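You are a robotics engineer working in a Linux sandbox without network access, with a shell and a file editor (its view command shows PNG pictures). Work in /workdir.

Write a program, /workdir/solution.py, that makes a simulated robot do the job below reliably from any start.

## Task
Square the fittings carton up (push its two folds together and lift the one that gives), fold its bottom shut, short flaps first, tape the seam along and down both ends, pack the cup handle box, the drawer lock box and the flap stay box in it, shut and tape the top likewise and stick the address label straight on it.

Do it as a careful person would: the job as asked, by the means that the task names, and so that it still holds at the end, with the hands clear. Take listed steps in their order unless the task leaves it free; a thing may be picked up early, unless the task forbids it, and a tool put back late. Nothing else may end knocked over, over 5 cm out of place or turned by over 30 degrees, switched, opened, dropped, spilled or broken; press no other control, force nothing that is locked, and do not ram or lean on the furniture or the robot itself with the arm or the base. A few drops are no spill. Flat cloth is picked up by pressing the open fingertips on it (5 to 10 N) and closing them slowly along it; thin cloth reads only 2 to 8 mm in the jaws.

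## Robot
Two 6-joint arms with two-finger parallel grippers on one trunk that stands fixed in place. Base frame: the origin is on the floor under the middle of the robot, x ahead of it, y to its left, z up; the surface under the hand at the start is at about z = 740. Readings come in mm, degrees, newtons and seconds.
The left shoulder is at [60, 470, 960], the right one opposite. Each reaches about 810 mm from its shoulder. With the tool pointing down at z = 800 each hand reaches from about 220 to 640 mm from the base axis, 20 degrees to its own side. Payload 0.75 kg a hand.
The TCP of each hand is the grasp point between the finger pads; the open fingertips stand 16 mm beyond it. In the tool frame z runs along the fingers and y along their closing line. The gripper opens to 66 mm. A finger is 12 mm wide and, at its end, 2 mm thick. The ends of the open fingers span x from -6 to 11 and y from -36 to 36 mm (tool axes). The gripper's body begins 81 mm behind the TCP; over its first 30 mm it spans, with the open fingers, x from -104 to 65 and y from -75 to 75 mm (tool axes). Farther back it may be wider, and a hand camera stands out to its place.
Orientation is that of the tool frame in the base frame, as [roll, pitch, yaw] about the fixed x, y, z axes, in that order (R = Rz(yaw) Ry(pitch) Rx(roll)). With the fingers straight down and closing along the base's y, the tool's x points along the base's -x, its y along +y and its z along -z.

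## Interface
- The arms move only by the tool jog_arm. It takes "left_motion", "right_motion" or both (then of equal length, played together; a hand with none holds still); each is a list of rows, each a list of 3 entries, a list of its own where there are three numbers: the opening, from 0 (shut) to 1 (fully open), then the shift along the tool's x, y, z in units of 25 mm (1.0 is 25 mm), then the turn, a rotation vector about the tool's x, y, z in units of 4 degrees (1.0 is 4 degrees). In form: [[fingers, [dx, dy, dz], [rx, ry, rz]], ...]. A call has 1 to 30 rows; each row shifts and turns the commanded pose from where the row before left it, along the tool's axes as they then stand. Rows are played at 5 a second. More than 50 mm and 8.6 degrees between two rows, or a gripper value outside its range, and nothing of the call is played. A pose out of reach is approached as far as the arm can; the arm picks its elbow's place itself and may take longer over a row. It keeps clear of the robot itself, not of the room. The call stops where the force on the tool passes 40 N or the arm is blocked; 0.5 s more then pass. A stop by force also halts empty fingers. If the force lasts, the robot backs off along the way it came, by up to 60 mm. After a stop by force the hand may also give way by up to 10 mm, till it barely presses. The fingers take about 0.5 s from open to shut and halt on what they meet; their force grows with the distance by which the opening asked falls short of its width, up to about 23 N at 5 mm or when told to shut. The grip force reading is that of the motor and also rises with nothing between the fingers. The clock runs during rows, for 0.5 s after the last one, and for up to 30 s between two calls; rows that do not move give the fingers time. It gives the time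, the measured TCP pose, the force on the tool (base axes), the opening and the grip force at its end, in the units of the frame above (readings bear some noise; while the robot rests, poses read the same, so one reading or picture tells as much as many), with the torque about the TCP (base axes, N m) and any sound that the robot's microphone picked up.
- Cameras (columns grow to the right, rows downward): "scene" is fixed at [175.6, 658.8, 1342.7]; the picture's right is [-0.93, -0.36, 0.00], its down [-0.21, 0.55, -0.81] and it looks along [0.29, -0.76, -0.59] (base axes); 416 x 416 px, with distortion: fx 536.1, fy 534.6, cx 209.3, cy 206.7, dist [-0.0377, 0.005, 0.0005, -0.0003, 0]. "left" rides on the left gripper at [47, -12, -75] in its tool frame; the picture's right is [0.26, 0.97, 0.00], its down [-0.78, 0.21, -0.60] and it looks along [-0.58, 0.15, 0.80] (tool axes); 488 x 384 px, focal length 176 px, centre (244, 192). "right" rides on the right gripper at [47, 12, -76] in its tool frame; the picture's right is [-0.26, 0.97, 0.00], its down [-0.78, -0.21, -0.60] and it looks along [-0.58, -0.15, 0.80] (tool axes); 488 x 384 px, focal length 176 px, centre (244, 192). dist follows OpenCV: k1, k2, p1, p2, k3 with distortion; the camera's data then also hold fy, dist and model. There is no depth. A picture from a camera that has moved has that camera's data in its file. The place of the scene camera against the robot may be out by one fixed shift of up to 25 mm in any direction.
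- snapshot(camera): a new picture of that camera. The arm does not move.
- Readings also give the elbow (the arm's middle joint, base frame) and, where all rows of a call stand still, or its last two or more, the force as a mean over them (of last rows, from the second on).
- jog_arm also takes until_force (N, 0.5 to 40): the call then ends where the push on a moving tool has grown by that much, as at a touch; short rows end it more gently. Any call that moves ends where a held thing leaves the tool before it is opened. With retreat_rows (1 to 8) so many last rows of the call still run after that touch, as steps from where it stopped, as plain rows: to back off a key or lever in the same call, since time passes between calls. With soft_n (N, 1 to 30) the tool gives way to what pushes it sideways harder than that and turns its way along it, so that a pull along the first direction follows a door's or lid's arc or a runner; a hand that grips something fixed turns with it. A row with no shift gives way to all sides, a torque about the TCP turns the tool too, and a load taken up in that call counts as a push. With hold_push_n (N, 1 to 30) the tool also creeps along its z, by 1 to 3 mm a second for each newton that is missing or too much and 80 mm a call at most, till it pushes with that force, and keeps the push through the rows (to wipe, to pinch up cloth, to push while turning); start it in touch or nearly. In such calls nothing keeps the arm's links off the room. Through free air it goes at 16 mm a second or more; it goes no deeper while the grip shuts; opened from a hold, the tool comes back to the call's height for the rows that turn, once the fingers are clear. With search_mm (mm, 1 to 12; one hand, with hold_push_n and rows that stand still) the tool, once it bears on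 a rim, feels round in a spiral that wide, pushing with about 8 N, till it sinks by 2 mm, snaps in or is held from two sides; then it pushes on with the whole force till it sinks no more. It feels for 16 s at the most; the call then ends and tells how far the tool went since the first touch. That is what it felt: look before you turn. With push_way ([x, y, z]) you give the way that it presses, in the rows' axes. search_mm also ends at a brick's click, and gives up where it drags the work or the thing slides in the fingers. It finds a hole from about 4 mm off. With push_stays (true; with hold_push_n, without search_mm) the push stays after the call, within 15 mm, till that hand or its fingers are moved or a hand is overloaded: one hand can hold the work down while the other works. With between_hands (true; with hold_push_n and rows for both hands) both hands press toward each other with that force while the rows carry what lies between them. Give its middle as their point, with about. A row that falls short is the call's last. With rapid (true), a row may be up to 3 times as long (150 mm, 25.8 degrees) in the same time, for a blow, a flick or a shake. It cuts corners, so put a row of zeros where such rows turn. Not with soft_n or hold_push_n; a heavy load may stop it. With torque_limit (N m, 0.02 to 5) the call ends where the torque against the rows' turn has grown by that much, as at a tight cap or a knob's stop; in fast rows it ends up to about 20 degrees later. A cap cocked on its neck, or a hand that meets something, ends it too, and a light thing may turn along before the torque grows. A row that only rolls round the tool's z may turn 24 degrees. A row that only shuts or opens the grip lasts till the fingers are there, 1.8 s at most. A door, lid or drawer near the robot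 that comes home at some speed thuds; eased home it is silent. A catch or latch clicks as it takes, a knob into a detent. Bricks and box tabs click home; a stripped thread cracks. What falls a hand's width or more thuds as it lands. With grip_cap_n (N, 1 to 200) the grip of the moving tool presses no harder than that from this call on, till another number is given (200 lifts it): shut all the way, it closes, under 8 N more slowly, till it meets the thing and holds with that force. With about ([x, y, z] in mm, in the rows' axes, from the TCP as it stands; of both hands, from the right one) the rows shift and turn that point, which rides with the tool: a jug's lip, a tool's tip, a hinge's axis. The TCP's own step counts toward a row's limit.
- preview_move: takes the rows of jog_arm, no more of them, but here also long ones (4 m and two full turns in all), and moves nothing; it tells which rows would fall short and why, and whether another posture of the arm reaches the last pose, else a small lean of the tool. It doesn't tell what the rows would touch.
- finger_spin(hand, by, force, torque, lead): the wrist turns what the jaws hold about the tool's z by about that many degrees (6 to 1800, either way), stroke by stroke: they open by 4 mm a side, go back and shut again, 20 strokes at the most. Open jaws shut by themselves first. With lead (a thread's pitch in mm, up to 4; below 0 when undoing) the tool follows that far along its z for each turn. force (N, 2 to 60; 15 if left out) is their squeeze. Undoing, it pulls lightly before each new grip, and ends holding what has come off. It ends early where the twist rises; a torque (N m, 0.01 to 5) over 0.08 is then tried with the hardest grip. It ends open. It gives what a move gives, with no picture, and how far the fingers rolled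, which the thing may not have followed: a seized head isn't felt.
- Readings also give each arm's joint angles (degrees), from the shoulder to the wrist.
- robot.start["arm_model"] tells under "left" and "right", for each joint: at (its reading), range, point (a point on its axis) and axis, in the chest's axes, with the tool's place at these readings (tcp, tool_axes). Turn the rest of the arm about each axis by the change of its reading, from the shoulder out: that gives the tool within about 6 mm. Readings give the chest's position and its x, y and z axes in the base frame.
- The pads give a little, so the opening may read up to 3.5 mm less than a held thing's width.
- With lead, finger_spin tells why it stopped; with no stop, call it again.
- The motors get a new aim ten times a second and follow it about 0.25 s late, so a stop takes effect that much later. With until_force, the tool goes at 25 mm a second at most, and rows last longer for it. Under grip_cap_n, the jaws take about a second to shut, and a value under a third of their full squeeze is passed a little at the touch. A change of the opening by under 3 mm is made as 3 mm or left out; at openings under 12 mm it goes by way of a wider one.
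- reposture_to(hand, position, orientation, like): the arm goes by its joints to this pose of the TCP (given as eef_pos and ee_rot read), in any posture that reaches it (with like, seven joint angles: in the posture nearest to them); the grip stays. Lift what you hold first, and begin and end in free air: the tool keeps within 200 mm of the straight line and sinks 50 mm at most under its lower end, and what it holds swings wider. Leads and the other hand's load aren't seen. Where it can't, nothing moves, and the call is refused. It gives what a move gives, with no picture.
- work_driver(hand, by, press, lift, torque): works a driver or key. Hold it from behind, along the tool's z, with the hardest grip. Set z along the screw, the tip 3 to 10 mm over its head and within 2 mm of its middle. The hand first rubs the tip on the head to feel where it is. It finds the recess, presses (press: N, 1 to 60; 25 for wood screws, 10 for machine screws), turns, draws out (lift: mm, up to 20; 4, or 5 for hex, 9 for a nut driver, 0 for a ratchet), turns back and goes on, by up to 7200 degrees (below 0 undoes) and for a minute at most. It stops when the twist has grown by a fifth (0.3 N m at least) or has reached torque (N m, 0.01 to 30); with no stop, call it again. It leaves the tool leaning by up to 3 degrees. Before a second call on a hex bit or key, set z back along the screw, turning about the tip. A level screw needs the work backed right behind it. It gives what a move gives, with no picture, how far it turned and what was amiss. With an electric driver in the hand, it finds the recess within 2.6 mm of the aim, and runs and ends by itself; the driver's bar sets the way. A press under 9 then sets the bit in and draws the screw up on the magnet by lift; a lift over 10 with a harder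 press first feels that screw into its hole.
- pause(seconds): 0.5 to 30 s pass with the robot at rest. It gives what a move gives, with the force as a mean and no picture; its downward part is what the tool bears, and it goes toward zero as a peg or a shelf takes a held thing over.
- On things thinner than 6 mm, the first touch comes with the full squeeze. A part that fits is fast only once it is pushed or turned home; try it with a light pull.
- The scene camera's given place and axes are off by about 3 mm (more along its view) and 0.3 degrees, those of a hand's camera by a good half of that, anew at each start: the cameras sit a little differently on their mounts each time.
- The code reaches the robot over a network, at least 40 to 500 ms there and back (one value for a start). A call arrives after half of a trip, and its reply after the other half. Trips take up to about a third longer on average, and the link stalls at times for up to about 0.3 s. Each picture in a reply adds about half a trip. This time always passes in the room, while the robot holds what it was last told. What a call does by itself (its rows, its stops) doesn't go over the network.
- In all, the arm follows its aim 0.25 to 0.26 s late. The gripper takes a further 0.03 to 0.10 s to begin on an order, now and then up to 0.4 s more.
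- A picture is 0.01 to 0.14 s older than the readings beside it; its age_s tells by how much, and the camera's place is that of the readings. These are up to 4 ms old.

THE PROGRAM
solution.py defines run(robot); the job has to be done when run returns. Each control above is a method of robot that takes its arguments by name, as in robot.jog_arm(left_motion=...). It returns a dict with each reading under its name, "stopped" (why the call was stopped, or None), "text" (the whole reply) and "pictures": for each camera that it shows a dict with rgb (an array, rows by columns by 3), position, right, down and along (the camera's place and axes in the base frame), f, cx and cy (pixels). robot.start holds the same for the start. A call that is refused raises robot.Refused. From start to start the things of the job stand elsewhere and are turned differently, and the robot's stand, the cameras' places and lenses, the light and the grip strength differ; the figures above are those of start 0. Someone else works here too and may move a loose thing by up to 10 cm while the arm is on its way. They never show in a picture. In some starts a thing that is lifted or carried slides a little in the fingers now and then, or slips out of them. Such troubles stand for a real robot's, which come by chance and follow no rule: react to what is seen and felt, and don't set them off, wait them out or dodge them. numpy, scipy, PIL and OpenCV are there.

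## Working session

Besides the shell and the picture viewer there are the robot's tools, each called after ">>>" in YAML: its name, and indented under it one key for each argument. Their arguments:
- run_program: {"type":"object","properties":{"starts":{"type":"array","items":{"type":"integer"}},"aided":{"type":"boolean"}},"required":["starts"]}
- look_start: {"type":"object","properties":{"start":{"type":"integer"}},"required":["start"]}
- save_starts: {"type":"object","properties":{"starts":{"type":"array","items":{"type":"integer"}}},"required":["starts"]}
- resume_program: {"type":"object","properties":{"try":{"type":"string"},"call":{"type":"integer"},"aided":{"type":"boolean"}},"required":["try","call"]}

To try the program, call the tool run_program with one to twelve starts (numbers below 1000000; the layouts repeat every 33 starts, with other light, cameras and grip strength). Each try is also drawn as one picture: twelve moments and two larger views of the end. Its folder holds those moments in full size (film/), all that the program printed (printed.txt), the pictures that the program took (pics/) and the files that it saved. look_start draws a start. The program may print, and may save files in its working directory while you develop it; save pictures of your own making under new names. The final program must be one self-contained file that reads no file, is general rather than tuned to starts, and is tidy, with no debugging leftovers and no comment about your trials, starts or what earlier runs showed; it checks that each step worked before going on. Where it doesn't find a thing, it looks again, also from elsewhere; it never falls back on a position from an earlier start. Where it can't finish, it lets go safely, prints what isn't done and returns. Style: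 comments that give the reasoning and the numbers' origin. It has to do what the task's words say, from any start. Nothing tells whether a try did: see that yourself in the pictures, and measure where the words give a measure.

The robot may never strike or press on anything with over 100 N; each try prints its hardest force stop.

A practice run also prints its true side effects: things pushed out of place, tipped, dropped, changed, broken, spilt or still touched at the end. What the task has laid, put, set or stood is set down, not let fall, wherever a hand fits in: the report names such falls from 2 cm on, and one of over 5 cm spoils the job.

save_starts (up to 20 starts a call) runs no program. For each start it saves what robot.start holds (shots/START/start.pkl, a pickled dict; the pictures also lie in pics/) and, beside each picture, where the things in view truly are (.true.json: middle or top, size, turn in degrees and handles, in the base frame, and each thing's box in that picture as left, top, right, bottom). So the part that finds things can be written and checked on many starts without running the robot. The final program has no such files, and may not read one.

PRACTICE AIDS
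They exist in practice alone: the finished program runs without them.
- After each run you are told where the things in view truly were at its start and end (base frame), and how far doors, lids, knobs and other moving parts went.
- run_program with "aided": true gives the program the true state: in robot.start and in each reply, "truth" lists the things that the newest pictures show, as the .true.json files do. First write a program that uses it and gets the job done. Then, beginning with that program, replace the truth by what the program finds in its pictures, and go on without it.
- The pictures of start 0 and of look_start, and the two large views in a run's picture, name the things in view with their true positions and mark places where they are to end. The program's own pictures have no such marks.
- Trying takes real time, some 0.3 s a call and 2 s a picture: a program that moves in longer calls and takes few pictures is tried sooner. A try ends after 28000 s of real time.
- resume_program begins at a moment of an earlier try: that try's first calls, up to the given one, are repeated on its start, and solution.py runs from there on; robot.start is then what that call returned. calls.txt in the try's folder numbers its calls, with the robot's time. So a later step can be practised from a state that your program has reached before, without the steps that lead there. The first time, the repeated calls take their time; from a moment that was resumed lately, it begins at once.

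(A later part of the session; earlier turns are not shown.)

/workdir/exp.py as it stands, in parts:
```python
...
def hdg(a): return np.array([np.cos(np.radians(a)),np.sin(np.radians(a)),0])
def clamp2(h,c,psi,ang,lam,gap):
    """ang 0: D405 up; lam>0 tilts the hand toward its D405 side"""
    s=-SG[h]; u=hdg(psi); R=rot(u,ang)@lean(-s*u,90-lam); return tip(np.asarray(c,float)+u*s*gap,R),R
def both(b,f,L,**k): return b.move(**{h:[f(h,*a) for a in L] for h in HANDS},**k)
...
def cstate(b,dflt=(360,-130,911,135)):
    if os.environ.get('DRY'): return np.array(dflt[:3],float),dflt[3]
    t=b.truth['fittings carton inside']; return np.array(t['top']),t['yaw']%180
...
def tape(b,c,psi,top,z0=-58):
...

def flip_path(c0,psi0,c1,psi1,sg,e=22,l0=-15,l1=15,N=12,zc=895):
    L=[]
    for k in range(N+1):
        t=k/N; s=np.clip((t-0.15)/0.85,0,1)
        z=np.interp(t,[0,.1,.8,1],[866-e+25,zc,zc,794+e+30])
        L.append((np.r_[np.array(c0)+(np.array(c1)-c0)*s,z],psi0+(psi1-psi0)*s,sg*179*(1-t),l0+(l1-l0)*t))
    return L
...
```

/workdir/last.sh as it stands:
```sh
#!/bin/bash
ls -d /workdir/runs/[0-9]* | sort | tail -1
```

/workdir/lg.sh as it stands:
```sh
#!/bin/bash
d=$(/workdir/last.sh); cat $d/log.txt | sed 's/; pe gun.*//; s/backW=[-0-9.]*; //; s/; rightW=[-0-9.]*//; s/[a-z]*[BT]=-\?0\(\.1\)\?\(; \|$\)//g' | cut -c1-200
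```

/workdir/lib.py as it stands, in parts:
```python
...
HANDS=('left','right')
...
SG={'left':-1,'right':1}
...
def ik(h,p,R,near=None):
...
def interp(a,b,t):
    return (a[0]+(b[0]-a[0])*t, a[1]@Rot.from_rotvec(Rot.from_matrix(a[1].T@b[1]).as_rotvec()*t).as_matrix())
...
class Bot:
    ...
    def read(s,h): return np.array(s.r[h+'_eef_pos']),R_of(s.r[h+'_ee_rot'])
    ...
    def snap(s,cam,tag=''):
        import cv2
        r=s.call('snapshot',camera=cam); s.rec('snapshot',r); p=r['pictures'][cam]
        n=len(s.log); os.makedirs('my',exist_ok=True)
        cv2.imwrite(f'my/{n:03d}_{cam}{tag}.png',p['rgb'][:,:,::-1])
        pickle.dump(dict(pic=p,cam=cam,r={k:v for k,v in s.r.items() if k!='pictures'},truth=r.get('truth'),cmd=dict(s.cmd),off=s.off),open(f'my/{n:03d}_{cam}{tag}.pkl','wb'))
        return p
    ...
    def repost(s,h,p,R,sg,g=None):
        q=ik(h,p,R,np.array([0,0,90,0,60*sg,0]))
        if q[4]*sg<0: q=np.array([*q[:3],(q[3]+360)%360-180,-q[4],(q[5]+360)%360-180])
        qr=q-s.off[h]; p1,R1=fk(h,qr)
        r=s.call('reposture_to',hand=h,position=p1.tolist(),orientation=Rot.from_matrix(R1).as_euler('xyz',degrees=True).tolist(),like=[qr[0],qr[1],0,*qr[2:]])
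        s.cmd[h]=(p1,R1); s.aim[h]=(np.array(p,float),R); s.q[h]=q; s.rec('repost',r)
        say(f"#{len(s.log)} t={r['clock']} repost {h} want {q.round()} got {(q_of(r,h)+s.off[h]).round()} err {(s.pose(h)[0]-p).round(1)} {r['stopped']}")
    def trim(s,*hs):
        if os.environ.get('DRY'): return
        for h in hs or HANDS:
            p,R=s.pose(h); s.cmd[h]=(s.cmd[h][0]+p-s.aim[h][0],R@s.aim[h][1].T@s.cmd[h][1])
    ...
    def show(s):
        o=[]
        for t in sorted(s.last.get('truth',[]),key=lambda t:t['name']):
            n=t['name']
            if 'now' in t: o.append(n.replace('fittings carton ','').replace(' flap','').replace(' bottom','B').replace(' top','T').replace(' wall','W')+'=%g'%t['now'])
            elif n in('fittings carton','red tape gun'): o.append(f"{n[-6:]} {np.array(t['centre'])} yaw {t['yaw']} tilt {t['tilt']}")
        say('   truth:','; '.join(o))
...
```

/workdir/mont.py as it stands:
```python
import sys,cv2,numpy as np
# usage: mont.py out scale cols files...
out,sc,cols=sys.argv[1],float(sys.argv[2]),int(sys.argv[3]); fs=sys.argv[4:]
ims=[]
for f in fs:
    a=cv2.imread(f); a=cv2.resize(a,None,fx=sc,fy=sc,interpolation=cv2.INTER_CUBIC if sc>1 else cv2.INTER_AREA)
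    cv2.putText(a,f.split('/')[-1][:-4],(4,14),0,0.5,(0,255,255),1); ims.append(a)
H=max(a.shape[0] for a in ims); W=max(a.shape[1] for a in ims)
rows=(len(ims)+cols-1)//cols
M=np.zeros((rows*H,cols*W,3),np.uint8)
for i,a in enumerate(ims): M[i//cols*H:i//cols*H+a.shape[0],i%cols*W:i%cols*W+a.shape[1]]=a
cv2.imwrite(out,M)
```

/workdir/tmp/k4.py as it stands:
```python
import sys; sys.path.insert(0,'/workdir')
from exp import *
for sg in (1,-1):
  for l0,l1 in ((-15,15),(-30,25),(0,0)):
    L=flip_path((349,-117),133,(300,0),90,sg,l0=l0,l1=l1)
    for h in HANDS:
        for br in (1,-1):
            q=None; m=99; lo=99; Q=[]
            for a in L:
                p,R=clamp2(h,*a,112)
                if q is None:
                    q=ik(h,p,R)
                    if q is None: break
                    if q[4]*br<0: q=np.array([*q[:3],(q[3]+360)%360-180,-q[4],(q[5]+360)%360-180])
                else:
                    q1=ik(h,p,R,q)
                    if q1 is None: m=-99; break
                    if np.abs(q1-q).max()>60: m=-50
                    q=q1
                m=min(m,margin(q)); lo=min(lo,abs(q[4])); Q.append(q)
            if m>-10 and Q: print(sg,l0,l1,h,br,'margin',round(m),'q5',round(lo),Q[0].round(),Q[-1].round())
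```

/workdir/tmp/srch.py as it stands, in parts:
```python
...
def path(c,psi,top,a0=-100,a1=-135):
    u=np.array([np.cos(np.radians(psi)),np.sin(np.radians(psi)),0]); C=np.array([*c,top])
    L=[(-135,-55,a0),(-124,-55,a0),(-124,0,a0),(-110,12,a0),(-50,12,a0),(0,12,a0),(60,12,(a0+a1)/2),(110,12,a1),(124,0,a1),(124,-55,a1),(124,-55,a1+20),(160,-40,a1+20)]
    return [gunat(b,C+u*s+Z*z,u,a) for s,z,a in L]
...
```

>>> resume_program:
  try: "runs/034_start27"
  call: 121
  aided: true

```text
start 27: the program ran to its end; ended at 381 s after 40 calls; force stops 0; side effects: none; picture: runs/045_start27/film.png
truly, at the start (base frame, mm): fittings carton middle [380.0, -155.0, 742.0], turned -90.0 degrees; cup handle box middle [277.0, 168.0, 761.0], turned 119.0 degrees; fittings carton inside top [335.0, -155.0, 818.0], turned -90.0 degrees; drawer lock box middle [398.0, 225.0, 760.0], turned -78.0 degrees; flap stay box middle [404.0, 70.0, 757.0], turned -167.0 degrees; address label middle [505.0, 140.0, 815.0], turned -90.0 degrees; fittings carton back wall middle [380.0, -305.0, 751.0], turned to 178.0 degrees (shut 90.0, open 0.0); fittings carton back bottom flap middle [291.0, -305.0, 751.0], turned to 0.0 degrees (shut 90.0, open 0.0); fittings carton left wall middle [380.0, -120.0, 748.0], turned to 2.0 degrees (shut 90.0, open 0.0); fittings carton front bottom flap middle [291.0, -155.0, 742.0], turned to 0.0 degrees (shut 90.0, open 0.0); fittings carton left bottom flap middle [295.0, -120.0, 748.0], turned to 0.0 degrees (shut 90.0, open 0.0); fittings carton back top flap middle [469.0, -305.0, 751.0], turned to 0.0 degrees (shut 90.0, open 0.0); fittings carton front top flap middle [469.0, -155.0, 742.0], turned to 0.0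 degrees (shut 90.0, open 0.0); fittings carton left top flap middle [465.0, -120.0, 748.0], turned to 0.0 degrees (shut 90.0, open 0.0); label feeder middle [531.0, 140.0, 777.0], turned -90.0 degrees; leaflet middle [739.0, -230.0, 873.0], turned -90.0 degrees
truly, at the end (base frame, mm): fittings carton middle [251.0, -83.0, 866.0], turned -46.0 degrees; cup handle box middle [252.0, 399.0, 761.0], turned 90.0 degrees; fittings carton inside top [307.0, -30.0, 911.0], turned -46.0 degrees; drawer lock box middle [448.0, 346.0, 760.0], turned 1.0 degrees; flap stay box middle [339.0, 347.0, 757.0], turned -180.0 degrees; address label middle [505.0, 140.0, 815.0], turned -90.0 degrees; fittings carton right bottom flap middle [360.0, -84.0, 913.0], turned to 89.9 degrees (shut 90.0, open 0.0); fittings carton right wall middle [385.0, -112.0, 866.0], turned to 88.6 degrees (shut 90.0, open 0.0); fittings carton front bottom flap middle [279.0, -57.0, 917.0], turned to 90.2 degrees (shut 90.0, open 0.0); fittings carton right top flap middle [385.0, -112.0, 782.0], turned to -0.0 degrees (shut 90.0, open 0.0); fittings carton left wall middle [231.0, 49.0, 866.0], turned to 88.6 degrees (shut 90.0, open 0.0); fittings carton left bottom flap middle [256.0, 21.0, 913.0], turned to 89.9 degrees (shut 90.0, open 0.0); fittings carton front top flap middle [252.0, -83.0, 778.0], turned to 1.3 degrees (shut 90.0, open 0.0); fittings carton back bottom flap middle [337.0, -6.0, 917.0], turned to 90.2 degrees (shut 90.0, open 0.0); fittings carton back wall middle [365.0, 20.0, 866.0], turned to 91.4 degrees (shut 90.0, open 0.0); fittings carton left top flap middle [231.0, 49.0, 782.0], turned to -0.0 degrees (shut 90.0, open 0.0)
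truly, parts that move: fittings carton back wall turns from 90 (shut) to 0 (open) degrees: 178 at the start, 91.2 to 178 on the way, 91.4 at the end; fittings carton back bottom flap turns from 90 (shut) to 0 (open) degrees: 0 at the start, 0 to 90.3 on the way, 90.2 at the end; fittings carton left wall turns from 90 (shut) to 0 (open) degrees: 2 at the start, 2 to 88.8 on the way, 88.6 at the end; fittings carton front bottom flap turns from 90 (shut) to 0 (open) degrees: 0 at the start, 0 to 90.3 on the way, 90.2 at the end; fittings carton left bottom flap turns from 90 (shut) to 0 (open) degrees: 0 at the start, 0 to 90 on the way, 89.9 at the end; fittings carton back top flap turns from 90 (shut) to 0 (open) degrees: 0 at the start, 0 to 2.4 on the way, 2.4 at the end; fittings carton front top flap turns from 90 (shut) to 0 (open) degrees: 0 at the start, -2.7 to 3.9 on the way, 1.3 at the end; fittings carton left top flap turns from 90 (shut) to 0 (open) degrees: 0 at the start, 0 to 0 on the way, -0 at the end
```

```bash
cd /workdir && ./lg.sh; d=$(./last.sh); python3 mont.py tmp/m.png 1 4 $d/my/*.png
```

```text
#122 t=288.4 l [287. -51. 998.] err [ 0.7 -2.  -3.7] a0.1 F [-1.  4.  0.] o 65.9
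#123 t=291.1 l [287. -51. 936.] err [-0.5 -1.  -0.1] a0.4 F [-4.  6. 24.] o 65.1
   truth: carton [ 291. -171.  866.] yaw -47.0 tilt 90; backB=90.3; frontB=90.3; frontT=3.7; leftB=90; leftW=88.7; rightB=90; 
#124 t=292.5 r [ 468. -235. 1069.] err [ 0.9 -0.7 -2. ] a0.2 F [ 4.  1. -5.] o 21.8
#125 t=294.3 r [ 461. -227. 1069.] err [-4.2  6.4 -2.4] a1.1 F [ 6. -2. -4.] o 22.6
   roller by hand [-112.9   -0.7  -59.8] al -89.0  by truth [-129.   -4.  -61.] al -93.1
   {'heard': 'rip'}
#126 t=296.4 r [ 461. -227. 1119.] err [-6.8  8.8 -3.4] a1.6 F [ 6. -2. -5.] o 23.0
   {'heard': 'rip'}
#127 t=299.4 r [ 450. -215. 1139.] err [-0.9 -0.7 -3.4] a0.7 F [4. 2. 4.] o 21.8
   {'heard': 'rip, rip'}
#128 t=302.0 r [ 390. -151. 1139.] err [ 1.  -3.1 -3.2] a1.3 F [4. 2. 6.] o 21.8
   roller by hand [-27.5  -2.3   8.2] al -91.3  by truth [-31.   2.   8.] al -91.1
#129 t=306.2 l [378. -55. 955.] err [-1.2 -2.3 -0.2] a0.8 F [-4.  4. -0.] o 0.0
#130 t=307.5 l [378. -55. 934.] err [ 1.6 -2.2  0.7] a0.9 F [ 1. -1. 17.] o 0.0
   {'heard': 'rip, rip, rip, rip'}
#131 t=312.3 r [ 189.   65. 1064.] err [  0.9   1.6 -11.2] a1.2 F [ 1. -4.  0.] o 21.8
   {'heard': 'rip, rip'}
#132 t=317.9 r [159.  97. 994.] err [ 8.5 -2.1 -9.6] a2.2 F [-4.  5. -3.] o 22.6
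   roller by hand [112.5   3.3 -62.2] al -151.9  by truth [123.  -2. -73.] al -146.1
#133 t=319.9 r [ 180.   75. 1025.] err [  9.7  -3.1 -10.6] a2.8 F [-4.  9. -6.] o 22.6
#134 t=321.4 r [ 196.   57. 1041.] err [ 3.8 -1.3 -5.8] a3.1 F [-3.  9. -2.] o 22.6
#135 t=322.8 r [ 209.   43. 1052.] err [-0.2 -0.5 -2.8] a2.5 F [-4.  9.  0.] o 22.6
#136 t=324.4 r [ 228.   23. 1062.] err [-5.1  1.1  1.4] a2.4 F [-5. 10.  2.] o 22.6
   {'heard': 'snap'}
#137 t=328.9 r [ 492. -260. 1177.] err [-1.9 -1.   1.9] a0.3 F [-3. -1. -7.] o 21.8
#139 t=330.6 l [ 378.    5. 1014.] err [ 2.2  0.4 -1. ] a0.7 F [ 5. -4. -1.] o 0.0
#141 t=340.0 r [ 506. -601.  970.] err [3.3 1.4 1.8] a1.4 F [-5.  0. -6.] o 21.4
#142 t=345.6 r [ 429. -615.  763.] err [10.4  9.3  4.3] a1.8 F [-0.  0. -0.] o 21.8
#143 t=346.9 r [ 429. -615.  762.] err [9.7 8.9 4.6] a1.9 F [-0.  1.  1.] o 65.9
#144 t=348.9 r [ 469. -608.  872.] err [5.8 4.3 4.1] a1.8 F [-2.  0. -0.] o 65.9
#145 t=351.8 repost right want [-21.  13. 102.   0.  65. -31.] got [-22.  14. 103.   0.  65. -31.] err [-4.9  1.1 -9.6] None
{'name': 'red tape gun', 'centre': [504.0, -577.0, 769.0], 'size': [307.0, 125.0, 58.0], 'yaw': 10.0, 'tilt': 0, 'foot_top_z': [740.0, 798.0], 'handles': [[415.0, -610.0, 769.0]]}
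#147 t=356.7 l [ 378.    5. 1014.] err [-0.   2.2  1.5] a0.6 F [ 2. -2. -0.] o 65.9 | r [ 485. -263.  964.] err [-1.  -0.7 -1. ] a1.2 F [-5. -1. -1.] o 65.9
#149 t=360.3 repost left want [ 81.  11. 121.  78. -30. 122.] got [ 81.  12. 121.  78. -30. 121.] err [  0.1   0.2 -12.4] None
#150 t=363.2 repost right want [ 11.  43.  65.  50. 106.  56.] got [ 11.  44.  65.  50. 106.  56.] err [-0.1  0.3 -4.5] None
   {'left hand out of reach, approached as far as the arm can': "row 3 (row 3: the arm would meet the robot's body; short by 7.0 mm and 0.0 degrees)"}
#151 t=364.5 l [247.  -8. 852.] err [-7.4  9.4 22.5] a1.1 F [-0.  2.  1.] o 65.9 | r [ 450. -226.  852.] err [ 1.5 -5.1 15.2] a1.2 F [1. 1. 1.] o 65.9
   {'left hand out of reach, approached as far as the arm can': "row 1 (row 1: the arm would meet the robot's body; short by 29.0 mm and 1.0 degrees)"}
#152 t=365.3 l [262. -24. 852.] err [-20.9  24.8  20.8] a1.1 F [0. 3. 1.] o 65.9 | r [ 436. -211.  852.] err [ 11.4 -10.6   5.8] a0.9 F [ 3.  1. -0.] o 65.9
#153 t=366.5 l [263. -25. 852.] err [-6.5 23.7 29.5] a1.5 F [-3.  5.  1.] o 65.9 | r [ 435. -209.  852.] err [-5.6  6.9 -0.1] a2.5 F [ 5. -2. -1.] o 65.9
   truth: carton [ 279. -165.  868.] yaw -44.0 tilt 90; backB=90.3; frontB=90.3; leftB=90; leftW=88.6; rightB=90; 
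#155 t=371.6 l [274.  47. 925.] err [-19.9  16.7  24.1] a0.3 F [ 0. -2. -2.] o 65.9 | r [ 383. -185.  925.] err [-1.8  2.7 -0.9] a2.3 F [ 3. -2.  1.] o 65.5
   truth: carton [ 256. -124.  866.] yaw -43.0 tilt 90; backB=90.3; frontB=90.3; leftB=90; leftW=88.6; rightB=90; 
#157 t=376.1 l [300. 127. 853.] err [-28.9   9.5  32.4] a2.7 F [ 1. -1.  2.] o 65.9 | r [ 300. -127.  853.] err [ 43.4 -18.8  16.2] a5.5 F [13. -6.  6.] o 65.9
   truth: carton [266. -96. 866.] yaw -33.0 tilt 90; backB=90.2; frontB=90.2; frontT=-2.4; leftB=89.9; leftW=88.6; rightB=89.9; 
#159 t=377.9 l [300. 127. 823.] err [-28.4  10.3  31.6] a2.2 F [-1.  2.  1.] o 65.9 | r [ 300. -127.  823.] err [ 43.3 -17.4  13.3] a5.7 F [ 9. -8.  8.] o 65.9
   truth: carton [267. -94. 866.] yaw -33.0 tilt 90; backT=2.4; frontB=90.2; frontT=-2.7; leftB=89.9; leftW=88.6; rightB=89.9; 
#160 t=381.0 l [300. 185. 923.] err [-23.6  22.3  24.4] a0.3 F [ 1. -1. -1.] o 65.9 | r [ 300. -185.  923.] err [  9.1 -11.7  -2.1] a0.2 F [ 2.  0. -3.] o 65.9
   truth: carton [251. -83. 866.] yaw -46.0 tilt 90; backB=90.2; frontB=90.2; frontT=1.3; leftB=89.9; leftW=88.6; rightB=89.9; 
```

View /workdir/tmp/m.png

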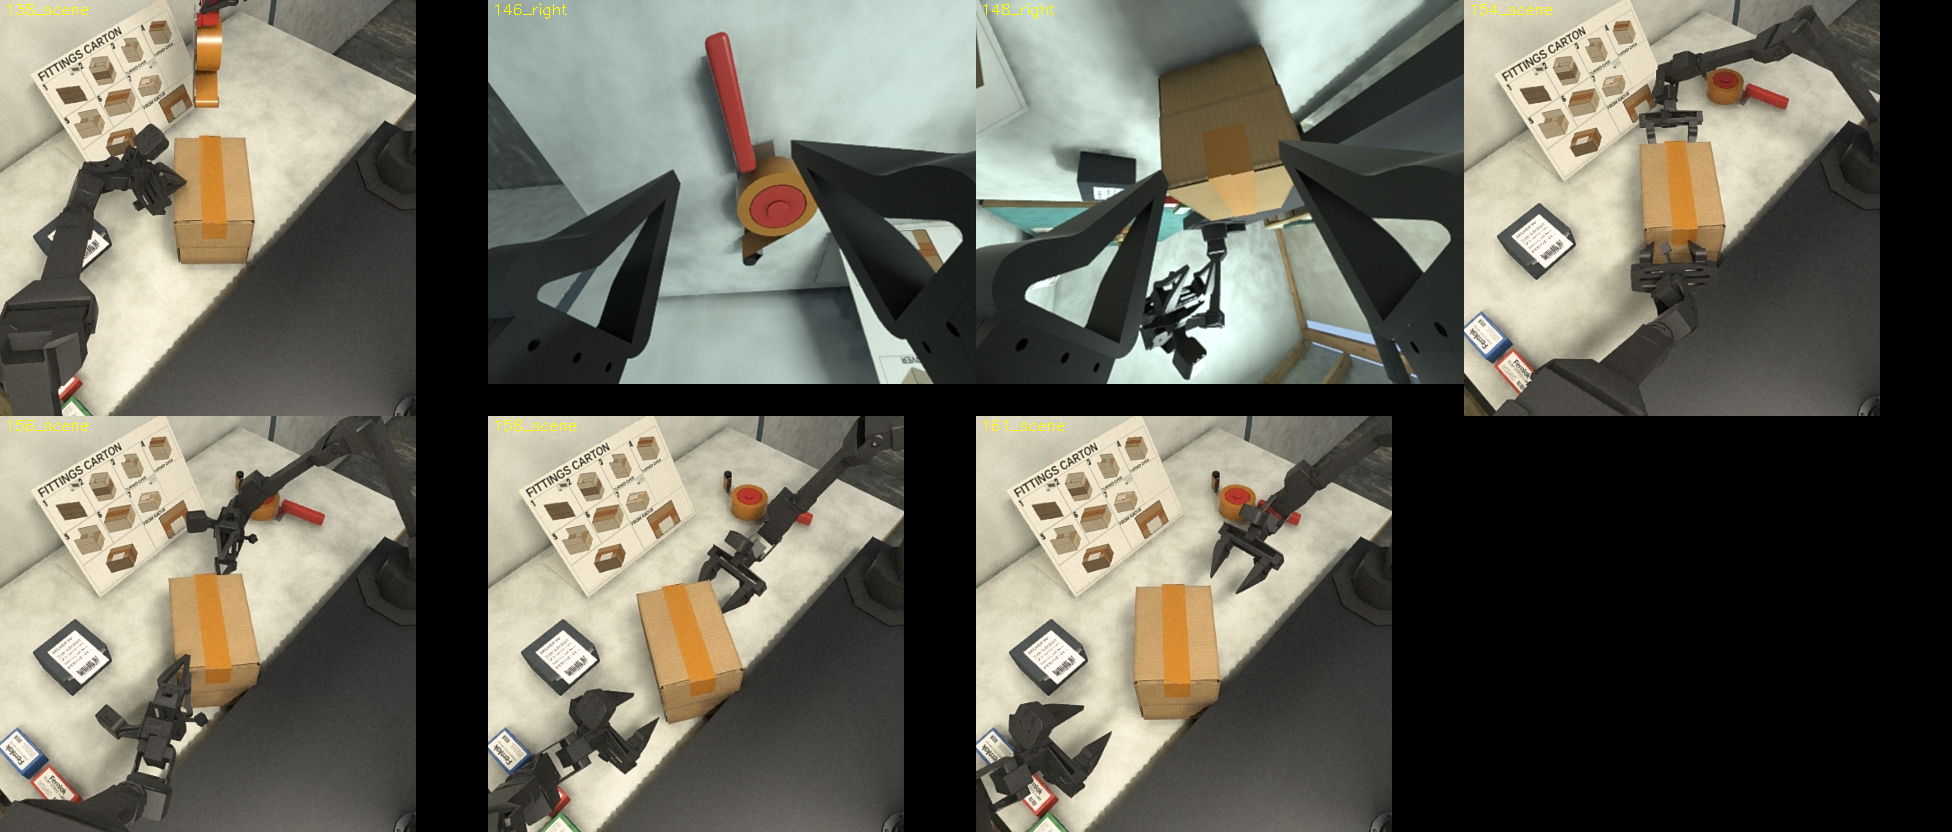

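```bash
cd /workdir
python3 - <<'E'
s=open('exp.py').read()
a=s.index("def flip_path"); s=s[:a]+'''def flip_path(c0,psi0,c1,psi1,sg,e=16,l1=-35,N=10,zc=920):
    c0=np.array(c0,float); c1=np.array(c1,float); cm=c0+(c1-c0)*0.6
    L=[(np.r_[c0,866-e],psi0,0,45),(np.r_[c0,866-e+20],psi0,0,45),(np.r_[cm,866-e+30],psi1+5,0,25)]
    for k in range(1,N+1):
        t=k/N; z=np.interp(t,[0,.2,.75,1],[880,zc,zc,794+e+30])
        L.append((np.r_[cm+(c1-cm)*t,z],psi1+5*(1-t),sg*179*t,25+(l1-25)*t))
    return L+[(np.r_[c1,794+e],psi1,sg*179,l1)]
def flip(b,c0,psi0,c1,psi1,F=15,brs=(-1,1)):
    L=flip_path(c0,psi0,c1,psi1,1)
    def P(h,c,psi,ang,lam,gap,f=0): return clamp2(h,c,psi,ang,lam,gap)+(1.0,hdg(psi)*SG[h]*f)
    s=L[0]; e=L[-1]
    for h,br in zip(HANDS,brs):
        p,R=clamp2(h,s[0]+Z*90,*s[1:],150); b.repost(h,p,R,br)
    both(b,P,[s+(135,)]); b.trim(); both(b,P,[s+(118,)],v=8); both(b,P,[s+(115,F)],hold=2); b.snap('scene'); b.show()
    both(b,P,[a+(114,F) for a in L[1:3]],v=15,w=5); b.snap('scene'); b.show()
    both(b,P,[a+(112,F) for a in L[3:8]],v=15,w=6); b.snap('scene'); b.show()
    both(b,P,[a+(112,F) for a in L[8:-1]],v=15,w=6); b.snap('scene'); b.show()
    both(b,P,[e+(114,F)],v=6); b.show(); both(b,P,[e+(114,0),e+(135,0),(e[0]+Z*100,)+e[1:]+(170,0)],v=15); b.snap('scene'); b.show()
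'''
open('exp.py','w').write(s)
s=open('tmp/k4.py').read()
s=s.replace("for l0,l1 in ((-15,15),(-30,25),(0,0)):","for l0,l1 in ((0,-35),):").replace(",l0=l0","").replace("m>-10","m>-30").replace(">60",">90")
open('tmp/k4.py','w').write(s)
E
python3 tmp/k4.py
```

```text
1 0 -35 left -1 margin 26 q5 20 [ 75.  26. 106. 108. -20. -89.] [ 37.  24. 132. 110.  43.  26.]
1 0 -35 right 1 margin 31 q5 42 [  19.   39.   81.   40.   84. -128.] [ 37.  24. 132. 110.  43.  26.]
-1 0 -35 left 1 margin 25 q5 20 [ 75.  26. 106. -72.  20.  91.] [  37.   25.  131.  -73.  -44. -150.]
-1 0 -35 right -1 margin 19 q5 42 [  19.   39.   81. -140.  -84.   52.] [  37.   25.  131.  -73.  -44. -150.]
```

```bash
cd /workdir && python3 - <<'E'
s=open('exp.py').read()
a=s.index("def flip_path"); e=s.index("def flip(")
s=s[:a]+'''def flip_path(c0,psi0,c1,psi1,sg,e=-5,l1=-40,N=10,zc=935):
    c0=np.array(c0,float); c1=np.array(c1,float); cm=c0+(c1-c0)*0.5
    L=[(np.r_[c0,866-e],psi0,0,32),(np.r_[c0,866-e+45],psi0,0,10),(np.r_[cm,zc],psi1+5,0,0)]
    for k in range(1,N+1):
        t=k/N; z=np.interp(t,[0,.7,1],[zc,zc,794+e+30])
        L.append((np.r_[cm+(c1-cm)*t,z],psi1+5*(1-t),sg*179*t,l1*max(0,2*t-1)))
    return L+[(np.r_[c1,794+e],psi1,sg*179,l1)]
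'''+s[e:]
open('exp.py','w').write(s)
E
cat > tmp/k4.py <<'E'
import sys; sys.path.insert(0,'/workdir')
from exp import *
for sg in (1,-1):
    L=flip_path((349,-117),133,(300,0),90,sg)
    for h in HANDS:
        for br in (1,-1):
            P=[clamp2(h,*a,112) for a in L]; q=ik(h,*P[0]); Q=[]
            if q[4]*br<0: q=np.array([*q[:3],(q[3]+360)%360-180,-q[4],(q[5]+360)%360-180])
            for A,B in zip(P,P[1:]):
                for t in np.linspace(0,1,12): q=ik(h,*interp(A,B,t),q); Q.append(q)
            Q=np.array(Q); print(sg,h,br,'margin',round(min(map(margin,Q))),'q5',round(abs(Q[:,4]).min()),'jump',round(abs(np.diff(Q,axis=0)).max()),Q[0].round(),Q[-1].round())
E
python3 tmp/k4.py
```

```text
1 left 1 margin -5 q5 27 jump 357 [  77.   25.  113. -114.   27.  134.] [  39.   26.  130.  -72.  -38. -152.]
1 left -1 margin -5 q5 27 jump 357 [ 77.  25. 113.  66. -27. -46.] [  39.   26.  130.  -72.  -38. -152.]
1 right 1 margin 17 q5 37 jump 7 [  16.   43.   77.   49.   94. -130.] [ 39.  26. 130. 108.  38.  28.]
1 right -1 margin -4 q5 37 jump 358 [  16.   43.   77. -131.  -94.   50.] [  39.   26.  130.  -72.  -38. -152.]
-1 left 1 margin -3 q5 27 jump 176 [  77.   25.  113. -114.   27.  134.] [  38.   27.  129.  -75.  -39. -148.]
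-1 left -1 margin 27 q5 27 jump 9 [ 77.  25. 113.  66. -27. -46.] [  38.   27.  129.  -75.  -39. -148.]
-1 right 1 margin -4 q5 38 jump 358 [  16.   43.   77.   49.   94. -130.] [ 38.  27. 129. 105.  39.  32.]
-1 right -1 margin -4 q5 38 jump 7 [  16.   43.   77. -131.  -94.   50.] [  38.   27.  129.  -75.  -39. -148.]
```

```bash
cd /workdir && python3 - <<'E'
s=open('exp.py').read()
a=s.index("def flip_path")
s=s[:a]+'''def flip_path(h,c0,psi0,c1,psi1,e=-5,N=10,zc=940):
    c0=np.array(c0,float); c1=np.array(c1,float); cm=c0+(c1-c0)*0.5
    a0,l=(0,(32,10,0,-40)) if h=='left' else (179,(-30,-25,-10,35))
    L=[(np.r_[c0,866-e],psi0,a0,l[0]),(np.r_[c0,866-e+45],psi0,a0,l[1]),(np.r_[cm,zc],psi1+5,a0,l[2])]
    for k in range(1,N+1):
        t=k/N; z=np.interp(t,[0,.7,1],[zc,zc,794+e+30])
        L.append((np.r_[cm+(c1-cm)*t,z],psi1+5*(1-t),a0-179*t,np.interp(t,[0,.3,.5,1],[l[2],0,0,l[3]])))
    return L+[(np.r_[c1,794+e],psi1,a0-179,l[3])]
def flip(b,c0,psi0,c1,psi1,F=15,brs=(-1,1)):
    L={h:flip_path(h,c0,psi0,c1,psi1) for h in HANDS}
    def P(h,k,gap,f=0,dz=0): c,psi,ang,lam=L[h][k]; return clamp2(h,c+Z*dz,psi,ang,lam,gap)+(1.0,hdg(psi)*SG[h]*f)
    for h,br in zip(HANDS,brs): b.repost(h,*P(h,0,150,0,80)[:2],br)
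    both(b,P,[(0,135)]); b.trim(); both(b,P,[(0,118)],v=8); both(b,P,[(0,114,F)],hold=2); b.snap('scene'); b.show()
    both(b,P,[(k,113,F) for k in (1,2)],v=15,w=5); b.snap('scene'); b.show()
    both(b,P,[(k,112,F) for k in range(3,8)],v=15,w=6); b.snap('scene'); b.show()
    both(b,P,[(k,113,F) for k in range(8,13)],v=15,w=6); b.snap('scene'); b.show()
    both(b,P,[(13,114,F)],v=6); b.show(); both(b,P,[(13,114,0),(13,135,0),(13,170,0,100)],v=15); b.snap('scene'); b.show()
'''
open('exp.py','w').write(s)
E
cat > solution.py <<'E'
import sys; sys.path.insert(0,'/workdir')
from exp import *
def run(robot):
    b=Bot(robot,'045',148)
    c,psi=cstate(b,(349,-117,911,133))
    flip(b,c[:2],psi,(300,0),90)
E
python3 dry.py 27 045 148; cat tmp/dry/log.txt | cut -c1-100 | head -3
```

```text
dry lines 16
#149 t=356.7 repost left want [ 80.  10. 117.  89. -27. -70.] got [ 80.  10. 117.  89. -27. -70.] er
#150 t=356.7 repost right want [ 12.  41.  66.  51. 106.  57.] got [ 12.  41.  66.  51. 106.  57.] e
#151 t=356.7 l [248.  -8. 879.] err [ 0.9  1.  -2.7] a0.3 F [ 2. -2. -0.] o 65.9 | r [ 450. -226.  8
```

>>> resume_program:
  try: "runs/045_start27"
  call: 148
  aided: true

```text
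start 27: the program ran to its end; ended at 385 s after 15 calls; force stops 0; side effects: none; picture: runs/046_start27/film.png
truly, at the start (base frame, mm): fittings carton middle [380.0, -155.0, 742.0], turned -90.0 degrees; cup handle box middle [277.0, 168.0, 761.0], turned 119.0 degrees; fittings carton inside top [335.0, -155.0, 818.0], turned -90.0 degrees; drawer lock box middle [398.0, 225.0, 760.0], turned -78.0 degrees; flap stay box middle [404.0, 70.0, 757.0], turned -167.0 degrees; address label middle [505.0, 140.0, 815.0], turned -90.0 degrees; fittings carton back wall middle [380.0, -305.0, 751.0], turned to 178.0 degrees (shut 90.0, open 0.0); fittings carton back bottom flap middle [291.0, -305.0, 751.0], turned to 0.0 degrees (shut 90.0, open 0.0); fittings carton left wall middle [380.0, -120.0, 748.0], turned to 2.0 degrees (shut 90.0, open 0.0); fittings carton front bottom flap middle [291.0, -155.0, 742.0], turned to 0.0 degrees (shut 90.0, open 0.0); fittings carton left bottom flap middle [295.0, -120.0, 748.0], turned to 0.0 degrees (shut 90.0, open 0.0); fittings carton back top flap middle [469.0, -305.0, 751.0], turned to 0.0 degrees (shut 90.0, open 0.0); fittings carton front top flap middle [469.0, -155.0, 742.0], turned to 0.0 degrees (shut 90.0, open 0.0); fittings carton left top flap middle [465.0, -120.0, 748.0], turned to 0.0 degrees (shut 90.0, open 0.0); label feeder middle [531.0, 140.0, 777.0], turned -90.0 degrees; leaflet middle [739.0, -230.0, 873.0], turned -90.0 degrees
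truly, at the end (base frame, mm): fittings carton middle [346.0, -117.0, 866.0], turned -49.0 degrees; cup handle box middle [252.0, 399.0, 761.0], turned 90.0 degrees; fittings carton inside top [404.0, -66.0, 911.0], turned -49.0 degrees; drawer lock box middle [448.0, 346.0, 760.0], turned 1.0 degrees; flap stay box middle [339.0, 347.0, 757.0], turned -180.0 degrees; address label middle [505.0, 140.0, 815.0], turned -90.0 degrees; fittings carton front bottom flap middle [375.0, -92.0, 917.0], turned to 90.2 degrees (shut 90.0, open 0.0); fittings carton front top flap middle [346.0, -118.0, 778.0], turned to -1.1 degrees (shut 90.0, open 0.0); fittings carton right bottom flap middle [454.0, -122.0, 913.0], turned to 89.9 degrees (shut 90.0, open 0.0); fittings carton left wall middle [331.0, 16.0, 866.0], turned to 88.6 degrees (shut 90.0, open 0.0); fittings carton left bottom flap middle [356.0, -13.0, 913.0], turned to 89.9 degrees (shut 90.0, open 0.0); fittings carton right wall middle [479.0, -151.0, 866.0], turned to 88.6 degrees (shut 90.0, open 0.0); fittings carton back bottom flap middle [435.0, -43.0, 917.0], turned to 90.2 degrees (shut 90.0, open 0.0); fittings carton left top flap middle [331.0, 16.0, 782.0], turned to -0.0 degrees (shut 90.0, open 0.0); fittings carton right top flap middle [479.0, -152.0, 782.0], turned to -0.0 degrees (shut 90.0, open 0.0); fittings carton back wall middle [464.0, -18.0, 866.0], turned to 91.4 degrees (shut 90.0, open 0.0)
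truly, parts that move: fittings carton back wall turns from 90 (shut) to 0 (open) degrees: 178 at the start, 91.2 to 178 on the way, 91.4 at the end; fittings carton back bottom flap turns from 90 (shut) to 0 (open) degrees: 0 at the start, 0 to 90.3 on the way, 90.2 at the end; fittings carton left wall turns from 90 (shut) to 0 (open) degrees: 2 at the start, 2 to 88.8 on the way, 88.6 at the end; fittings carton front bottom flap turns from 90 (shut) to 0 (open) degrees: 0 at the start, 0 to 90.3 on the way, 90.2 at the end; fittings carton left bottom flap turns from 90 (shut) to 0 (open) degrees: 0 at the start, 0 to 90 on the way, 89.9 at the end; fittings carton back top flap turns from 90 (shut) to 0 (open) degrees: 0 at the start, 0 to 1.6 on the way, 1.6 at the end; fittings carton front top flap turns from 90 (shut) to 0 (open) degrees: 0 at the start, -8.7 to 3.9 on the way, -1.1 at the end; fittings carton left top flap turns from 90 (shut) to 0 (open) degrees: 0 at the start, 0 to 0 on the way, -0 at the end
```

```bash
cd /workdir && ./lg.sh; d=$(./last.sh); python3 mont.py tmp/m.png 0.8 5 $d/my/*.png
```

```text
#149 t=359.4 repost left want [ 80.  10. 117.  89. -27. -70.] got [ 80.  11. 117.  90. -27. -71.] err [  0.6  -0.3 -14. ] None
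#150 t=362.4 repost right want [ 12.  41.  66.  51. 106.  57.] got [ 12.  41.  66.  50. 106.  57.] err [-0.5  0.3 -4.4] None
#151 t=363.8 l [248.  -8. 879.] err [-1.3  4.9 -8.1] a1.3 F [-1.  1.  1.] o 65.9 | r [ 450. -226.  879.] err [-2.4 -0.5 -6.6] a1.0 F [2. 0. 1.] o 65.9
#152 t=365.2 l [259. -21. 879.] err [ 0.2 -1.3 -0.2] a0.4 F [-2.  4.  1.] o 65.9 | r [ 439. -214.  879.] err [ 0.8 -0.9 -1.1] a0.3 F [ 4.  2. -2.] o 65.9
#153 t=366.4 l [262. -24. 879.] err [-1.3 -2.7  1.9] a0.4 F [-11.  14.   1.] o 65.9 | r [ 436. -211.  879.] err [ 2.1 -5.1 -1. ] a0.6 F [13. -9. -1.] o 65.9
   truth: carton [ 296. -169.  866.] yaw -46.0 tilt 90; backB=90.3; frontB=90.3; frontT=1.4; leftB=90; leftW=88.6; rightB=90; 
#155 t=370.1 l [313.  70. 940.] err [-11.3 -12.9   4.7] a2.2 F [-2.  2.  2.] o 65.9 | r [ 336. -187.  943.] err [-12.2  12.5   0.8] a2.8 F [ 3.  0. -2.] o 65.9
   truth: carton [ 293. -157.  866.] yaw -54.0 tilt 90; backB=90.3; frontB=90.3; frontT=1.1; leftB=90; leftW=88.6; rightB=90; 
#157 t=374.6 l [307.  99. 940.] err [-11.7 -12.7   3.5] a2.6 F [ 2. -2. -2.] o 65.9 | r [ 318. -157.  940.] err [-11.1  10.9   8.8] a2.9 F [-2. -3.  8.] o 64.4
   truth: carton [ 313. -137.  866.] yaw -55.0 tilt 90; backB=90.3; frontB=90.3; frontT=-8.7; leftB=90; leftW=88.6; rightB=90; 
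#159 t=379.4 l [300. 125. 829.] err [ -9.  -18.3   8.7] a3.0 F [ 2. -2. -2.] o 65.9 | r [ 300. -126.  828.] err [-7.7 11.6  7.1] a2.5 F [0. 0. 1.] o 65.9
   truth: carton [ 345. -117.  866.] yaw -49.0 tilt 90; backB=90.2; frontB=90.2; frontT=-1.1; leftB=89.9; leftW=88.6; rightB=89.9; 
#161 t=381.5 l [300. 126. 799.] err [-10.4 -17.8   8. ] a2.9 F [-1.  1.  1.] o 65.9 | r [ 300. -127.  798.] err [-7.6 12.1  7.6] a2.4 F [-1. -1.  1.] o 65.9
   truth: carton [ 345. -117.  866.] yaw -49.0 tilt 90; backB=90.2; backT=1.6; frontB=90.2; frontT=-1.1; leftB=89.9; leftW=88.6; rightB=89.9; 
#162 t=384.5 l [300. 182. 899.] err [-2.  -2.4 -1.1] a0.7 F [ 2. -1. -2.] o 65.9 | r [ 300. -183.  898.] err [-0.7 -1.7 -1.5] a0.3 F [ 1.  1. -2.] o 65.9
   truth: carton [ 346. -117.  866.] yaw -49.0 tilt 90; backB=90.2; frontB=90.2; frontT=-1.1; leftB=89.9; leftW=88.6; rightB=89.9; 
```

View /workdir/tmp/m.png

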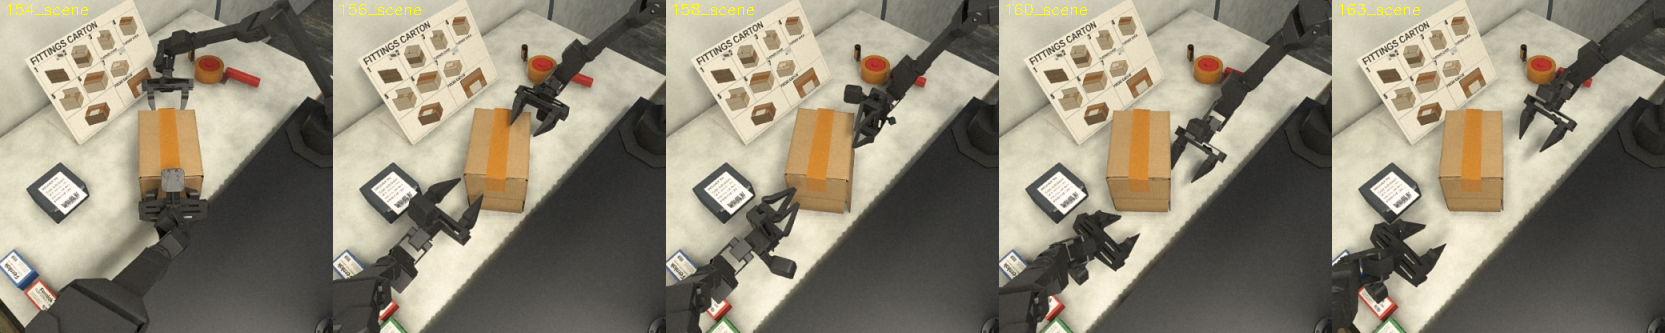

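```bash
cd /workdir && cat > solution.py <<'E'
import sys; sys.path.insert(0,'/workdir')
from exp import *
def run(robot):
    b=Bot(robot,'046',154); F=15
    c0,psi0=np.array([349,-117]),133
    L={h:flip_path(h,c0,psi0,(300,0),90) for h in HANDS}
    def P(h,k,gap,f=0,dz=0):
        i=int(k); t=k-i; c,psi,ang,lam=[x*(1-t)+y*t for x,y in zip(L[h][i],L[h][min(i+1,13)])]
        return clamp2(h,c+Z*dz,psi,ang,lam,gap)+(1.0,hdg(psi)*SG[h]*f)
    for k in (0.3,0.6,1,1.25,1.5,1.75,2):
        both(b,P,[(k,113,F)],v=15,w=5); b.snap('scene'); b.show()
E
python3 dry.py 27 046 154
```

```text
dry lines 14
```

>>> resume_program:
  try: "runs/046_start27"
  call: 154
  aided: true

```text
start 27: the program ran to its end; ended at 376 s after 14 calls; force stops 0; side effects: none; picture: runs/047_start27/film.png
truly, at the start (base frame, mm): fittings carton middle [380.0, -155.0, 742.0], turned -90.0 degrees; cup handle box middle [277.0, 168.0, 761.0], turned 119.0 degrees; fittings carton inside top [335.0, -155.0, 818.0], turned -90.0 degrees; drawer lock box middle [398.0, 225.0, 760.0], turned -78.0 degrees; flap stay box middle [404.0, 70.0, 757.0], turned -167.0 degrees; address label middle [505.0, 140.0, 815.0], turned -90.0 degrees; fittings carton back wall middle [380.0, -305.0, 751.0], turned to 178.0 degrees (shut 90.0, open 0.0); fittings carton back bottom flap middle [291.0, -305.0, 751.0], turned to 0.0 degrees (shut 90.0, open 0.0); fittings carton left wall middle [380.0, -120.0, 748.0], turned to 2.0 degrees (shut 90.0, open 0.0); fittings carton front bottom flap middle [291.0, -155.0, 742.0], turned to 0.0 degrees (shut 90.0, open 0.0); fittings carton left bottom flap middle [295.0, -120.0, 748.0], turned to 0.0 degrees (shut 90.0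, open 0.0); fittings carton back top flap middle [469.0, -305.0, 751.0], turned to 0.0 degrees (shut 90.0, open 0.0); fittings carton front top flap middle [469.0, -155.0, 742.0], turned to 0.0 degrees (shut 90.0, open 0.0); fittings carton left top flap middle [465.0, -120.0, 748.0], turned to 0.0 degrees (shut 90.0, open 0.0); label feeder middle [531.0, 140.0, 777.0], turned -90.0 degrees; leaflet middle [739.0, -230.0, 873.0], turned -90.0 degrees
truly, at the end (base frame, mm): fittings carton middle [294.0, -149.0, 866.0], turned -55.0 degrees; cup handle box middle [252.0, 399.0, 761.0], turned 90.0 degrees; fittings carton inside top [357.0, -105.0, 911.0], turned -55.0 degrees; drawer lock box middle [448.0, 346.0, 760.0], turned 1.0 degrees; flap stay box middle [339.0, 347.0, 757.0], turned -180.0 degrees; address label middle [505.0, 140.0, 815.0], turned -90.0 degrees; fittings carton front bottom flap middle [325.0, -127.0, 917.0], turned to 90.3 degrees (shut 90.0, open 0.0); fittings carton right bottom flap middle [401.0, -166.0, 913.0], turned to 90.0 degrees (shut 90.0, open 0.0); fittings carton left wall middle [293.0, -14.0, 866.0], turned to 88.8 degrees (shut 90.0, open 0.0); fittings carton left bottom flap middle [315.0, -46.0, 913.0], turned to 90.0 degrees (shut 90.0, open 0.0); fittings carton back bottom flap middle [390.0, -85.0, 917.0], turned to 90.3 degrees (shut 90.0, open 0.0); fittings carton right wall middle [422.0, -197.0, 866.0], turned to 88.8 degrees (shut 90.0, open 0.0); fittings carton back wall middle [421.0, -63.0, 866.0], turned to 91.2 degrees (shut 90.0, open 0.0); fittings carton front top flap middle [295.0, -149.0, 778.0], turned to 1.2 degrees (shut 90.0, open 0.0); fittings carton left top flap middle [293.0, -14.0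, 782.0], turned to -0.0 degrees (shut 90.0, open 0.0); fittings carton back top flap middle [421.0, -63.0, 778.0], turned to 0.6 degrees (shut 90.0, open 0.0)
truly, parts that move: fittings carton back wall turns from 90 (shut) to 0 (open) degrees: 178 at the start, 91.2 to 178 on the way, 91.2 at the end; fittings carton back bottom flap turns from 90 (shut) to 0 (open) degrees: 0 at the start, 0 to 90.3 on the way, 90.3 at the end; fittings carton left wall turns from 90 (shut) to 0 (open) degrees: 2 at the start, 2 to 88.8 on the way, 88.8 at the end; fittings carton front bottom flap turns from 90 (shut) to 0 (open) degrees: 0 at the start, 0 to 90.3 on the way, 90.3 at the end; fittings carton left bottom flap turns from 90 (shut) to 0 (open) degrees: 0 at the start, 0 to 90 on the way, 90 at the end; fittings carton back top flap turns from 90 (shut) to 0 (open) degrees: 0 at the start, 0 to 0.6 on the way, 0.6 at the end; fittings carton front top flap turns from 90 (shut) to 0 (open) degrees: 0 at the start, 0 to 2.1 on the way, 1.2 at the end; fittings carton left top flap turns from 90 (shut) to 0 (open) degrees: 0 at the start, 0 to 0 on the way, -0 at the end
```

```bash
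cd /workdir && ./lg.sh | sed 's/backB.*//'
```

```text
#155 t=367.6 l [262. -24. 891.] err [-2.3 -4.7  2.6] a0.9 F [-10.  12.   2.] o 65.9 | r [ 436. -210.  892.] err [ 2.2 -8.2 -2.8] a0.8 F [ 12. -11.  -2.] o 65.9
   truth: carton [ 297. -171.  866.] yaw -46.0 tilt 90; 
#157 t=368.9 l [262. -23. 903.] err [-1.4 -4.5  3.3] a0.9 F [-10.  11.   3.] o 65.9 | r [ 436. -210.  905.] err [ 2.7 -7.4 -2.8] a1.0 F [ 11. -11.  -2.] o 65.9
   truth: carton [ 297. -171.  866.] yaw -46.0 tilt 90; 
#159 t=370.2 l [261. -23. 919.] err [-0.5 -3.7  2.3] a1.1 F [-10.  10.   0.] o 65.9 | r [ 436. -210.  923.] err [ 2.8 -6.4 -2.5] a0.8 F [ 12. -10.  -2.] o 65.9
   truth: carton [ 297. -169.  879.] yaw -46.0 tilt 90; 
#161 t=371.7 l [272.   5. 924.] err [ 8.7 -4.4  8.5] a1.9 F [-0. -2. -2.] o 65.9 | r [ 413. -209.  928.] err [-20.8  22.6  -1.3] a4.2 F [ 3.  2. -2.] o 65.9
   truth: carton [ 294. -149.  866.] yaw -55.0 tilt 90; 
#163 t=373.2 l [284.  30. 929.] err [ 1.4 -7.9  7.9] a1.6 F [ 2. -2. -3.] o 65.9 | r [ 389. -205.  933.] err [-20.1  20.   -0.5] a3.8 F [ 4.  1. -2.] o 65.9
   truth: carton [ 294. -149.  866.] yaw -55.0 tilt 90; 
#165 t=374.7 l [298.  52. 935.] err [ -6.4 -10.1   9.2] a2.1 F [-1.  1.  1.] o 65.9 | r [ 363. -198.  938.] err [-16.5  15.7   1.1] a3.5 F [ 4.  1. -3.] o 65.9
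   truth: carton [ 294. -149.  866.] yaw -55.0 tilt 90; 
#167 t=376.2 l [313.  70. 940.] err [-12.  -12.8   4.7] a2.5 F [-1.  1.  2.] o 65.9 | r [ 336. -187.  943.] err [-12.3  12.    2.5] a2.9 F [ 3.  1. -3.] o 65.9
   truth: carton [ 294. -149.  866.] yaw -55.0 tilt 90; 
```

```bash
cd /workdir && grep -v import runs/022_start27/solution.py | tail -12; sed 's/; back.*//; s/; front.*//' runs/022_start27/log.txt | tail -14 | cut -c1-170; grep -v import runs/023_start27/solution.py
```

```text
    for a in ((125,15,14),(112,7,28),(100,1,38),(90,0,40,0),(84,0,40,-10)): go(a,v=8,w=4)
    b.move(left=(b.aim['left'][0]+[0,40,60],None),right=(b.aim['right'][0]+[0,-40,20],None)); b.show()
    b.snap('scene')
    c,th=carton(b); c=c+Z*75
    both=lambda L,**k: b.move(**{h:[clamp_pose(h,*a) for a in L] for h in HANDS},**k)
    both([(c+Z*30,0,25,150)]); both([(c,0,15,135)],v=15); both([(c,0,15,102)],v=5,hold=2); b.show()
    both([(c+Z*90,0,15,102)],v=12); b.show()
    S=np.array([340,-150,867.])
    both([(S+Z*40,a,15,102) for a in range(0,91,15)],v=12,w=4); b.show()
    both([(S,90,15,102)],v=6); b.show()
    both([(S,90,15,145)],v=8); b.show(); b.snap('scene')
    both([(S+Z*100,60,15,170),(S+Z*200,0,50,170)]); b.snap('scene'); b.show()
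#37 t=74.5 l [380. -54. 854.] err [-1.  -1.1  2.5] a0.1 F [-3.  3.  1.] o 65.5 | r [ 380. -384.  854.] err [1.2 3.  1.5] a0.9 F [-2.  1.  2.] o 65.9
#38 t=75.8 l [380. -69. 821.] err [ 0.8 -0.6  4.2] a0.2 F [-2.  2.  0.] o 65.5 | r [ 380. -369.  821.] err [1.8 2.6 2.2] a0.7 F [-2. -1.  1.] o 65.9
#39 t=78.2 l [ 380. -102.  821.] err [17.3 12.7  1.6] a1.6 F [-5. 18.  6.] o 65.9 | r [ 380. -336.  821.] err [  8.1 -13.9   0.5] a2.7 F [  2. -15.  -1.] o 65.9
   truth: carton [ 395. -199.  742.] yaw -92.0 tilt 0
#40 t=80.5 l [ 380. -102.  911.] err [16.5 13.2 -6.8] a1.8 F [ 2.  7. -3.] o 65.5 | r [ 380. -336.  911.] err [  7.  -12.2   1.1] a2.5 F [  4. -10.  -2.] o 65.9
   truth: carton [ 394. -200.  826.] yaw -92.0 tilt 2
#42 t=88.1 l [344. -33. 907.] err [18.1 11.9  0.9] a2.0 F [-2. 12.  0.] o 65.5 | r [ 344. -267.  907.] err [  8.5 -11.2   0.8] a2.0 F [ -2. -11.  -0.] o 65.9
   truth: carton [ 277. -132.  910.] yaw -92.0 tilt 91
#43 t=90.3 l [344. -33. 867.] err [19.5 12.7  1.6] a2.4 F [-2. 13.  4.] o 65.5 | r [ 344. -267.  867.] err [  8.8 -10.9   1. ] a2.5 F [ -2. -12.   0.] o 65.9
   truth: carton [ 278. -132.  870.] yaw -92.0 tilt 91
#44 t=92.2 l [344.  10. 867.] err [-1.6 -1.6  1.9] a0.1 F [ 2. -2. -4.] o 65.5 | r [ 344. -310.  867.] err [0.7 3.9 1.4] a0.4 F [-2.  1.  1.] o 65.9
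   truth: carton [ 267. -135.  866.] yaw -90.0 tilt 90
#46 t=96.1 l [ 340.   30. 1079.] err [-1.3  1.   1.8] a0.4 F [ 0. -1. -2.] o 65.5 | r [ 340. -330. 1079.] err [-0.7 -0.4 -0.1] a0.4 F [ 0.  0. -2.] o 65.9
   truth: carton [ 267. -135.  866.] yaw -90.0 tilt 90
def run(robot):
    b=Bot(robot,'022',47)
    both=lambda L,**k: b.move(**{h:[clamp_pose(h,*a) for a in L] for h in HANDS},quiet=True,**k)
    S=np.array([342,-148,870.])
    both([(S,0,20,150)])
    for T in (0.5,5,25):
        both([(S,0,15,100)],v=6); b.show(); b.pause(T); both([(S,0,15,135)],v=6,hold=3); say('held',T); b.show()
    b.pause(10); b.show()
    both([(S+Z*60,0,15,150),(S+Z*180,0,15,150)])
    R=frame(-Z,-Y)
    b.move(right=([470,-290,1080],frame(X,Z),0.0),left=([380,-140,1100],lean(-Y,54+36)),hold=3); b.snap('left')
    b.move(right=([470,-290,1080],frame(X,-Y),0.0),hold=3); b.snap('left')
    b.move(right=([470,-290,1080],frame(X,-Y),1.0),hold=3); b.snap('left')
```

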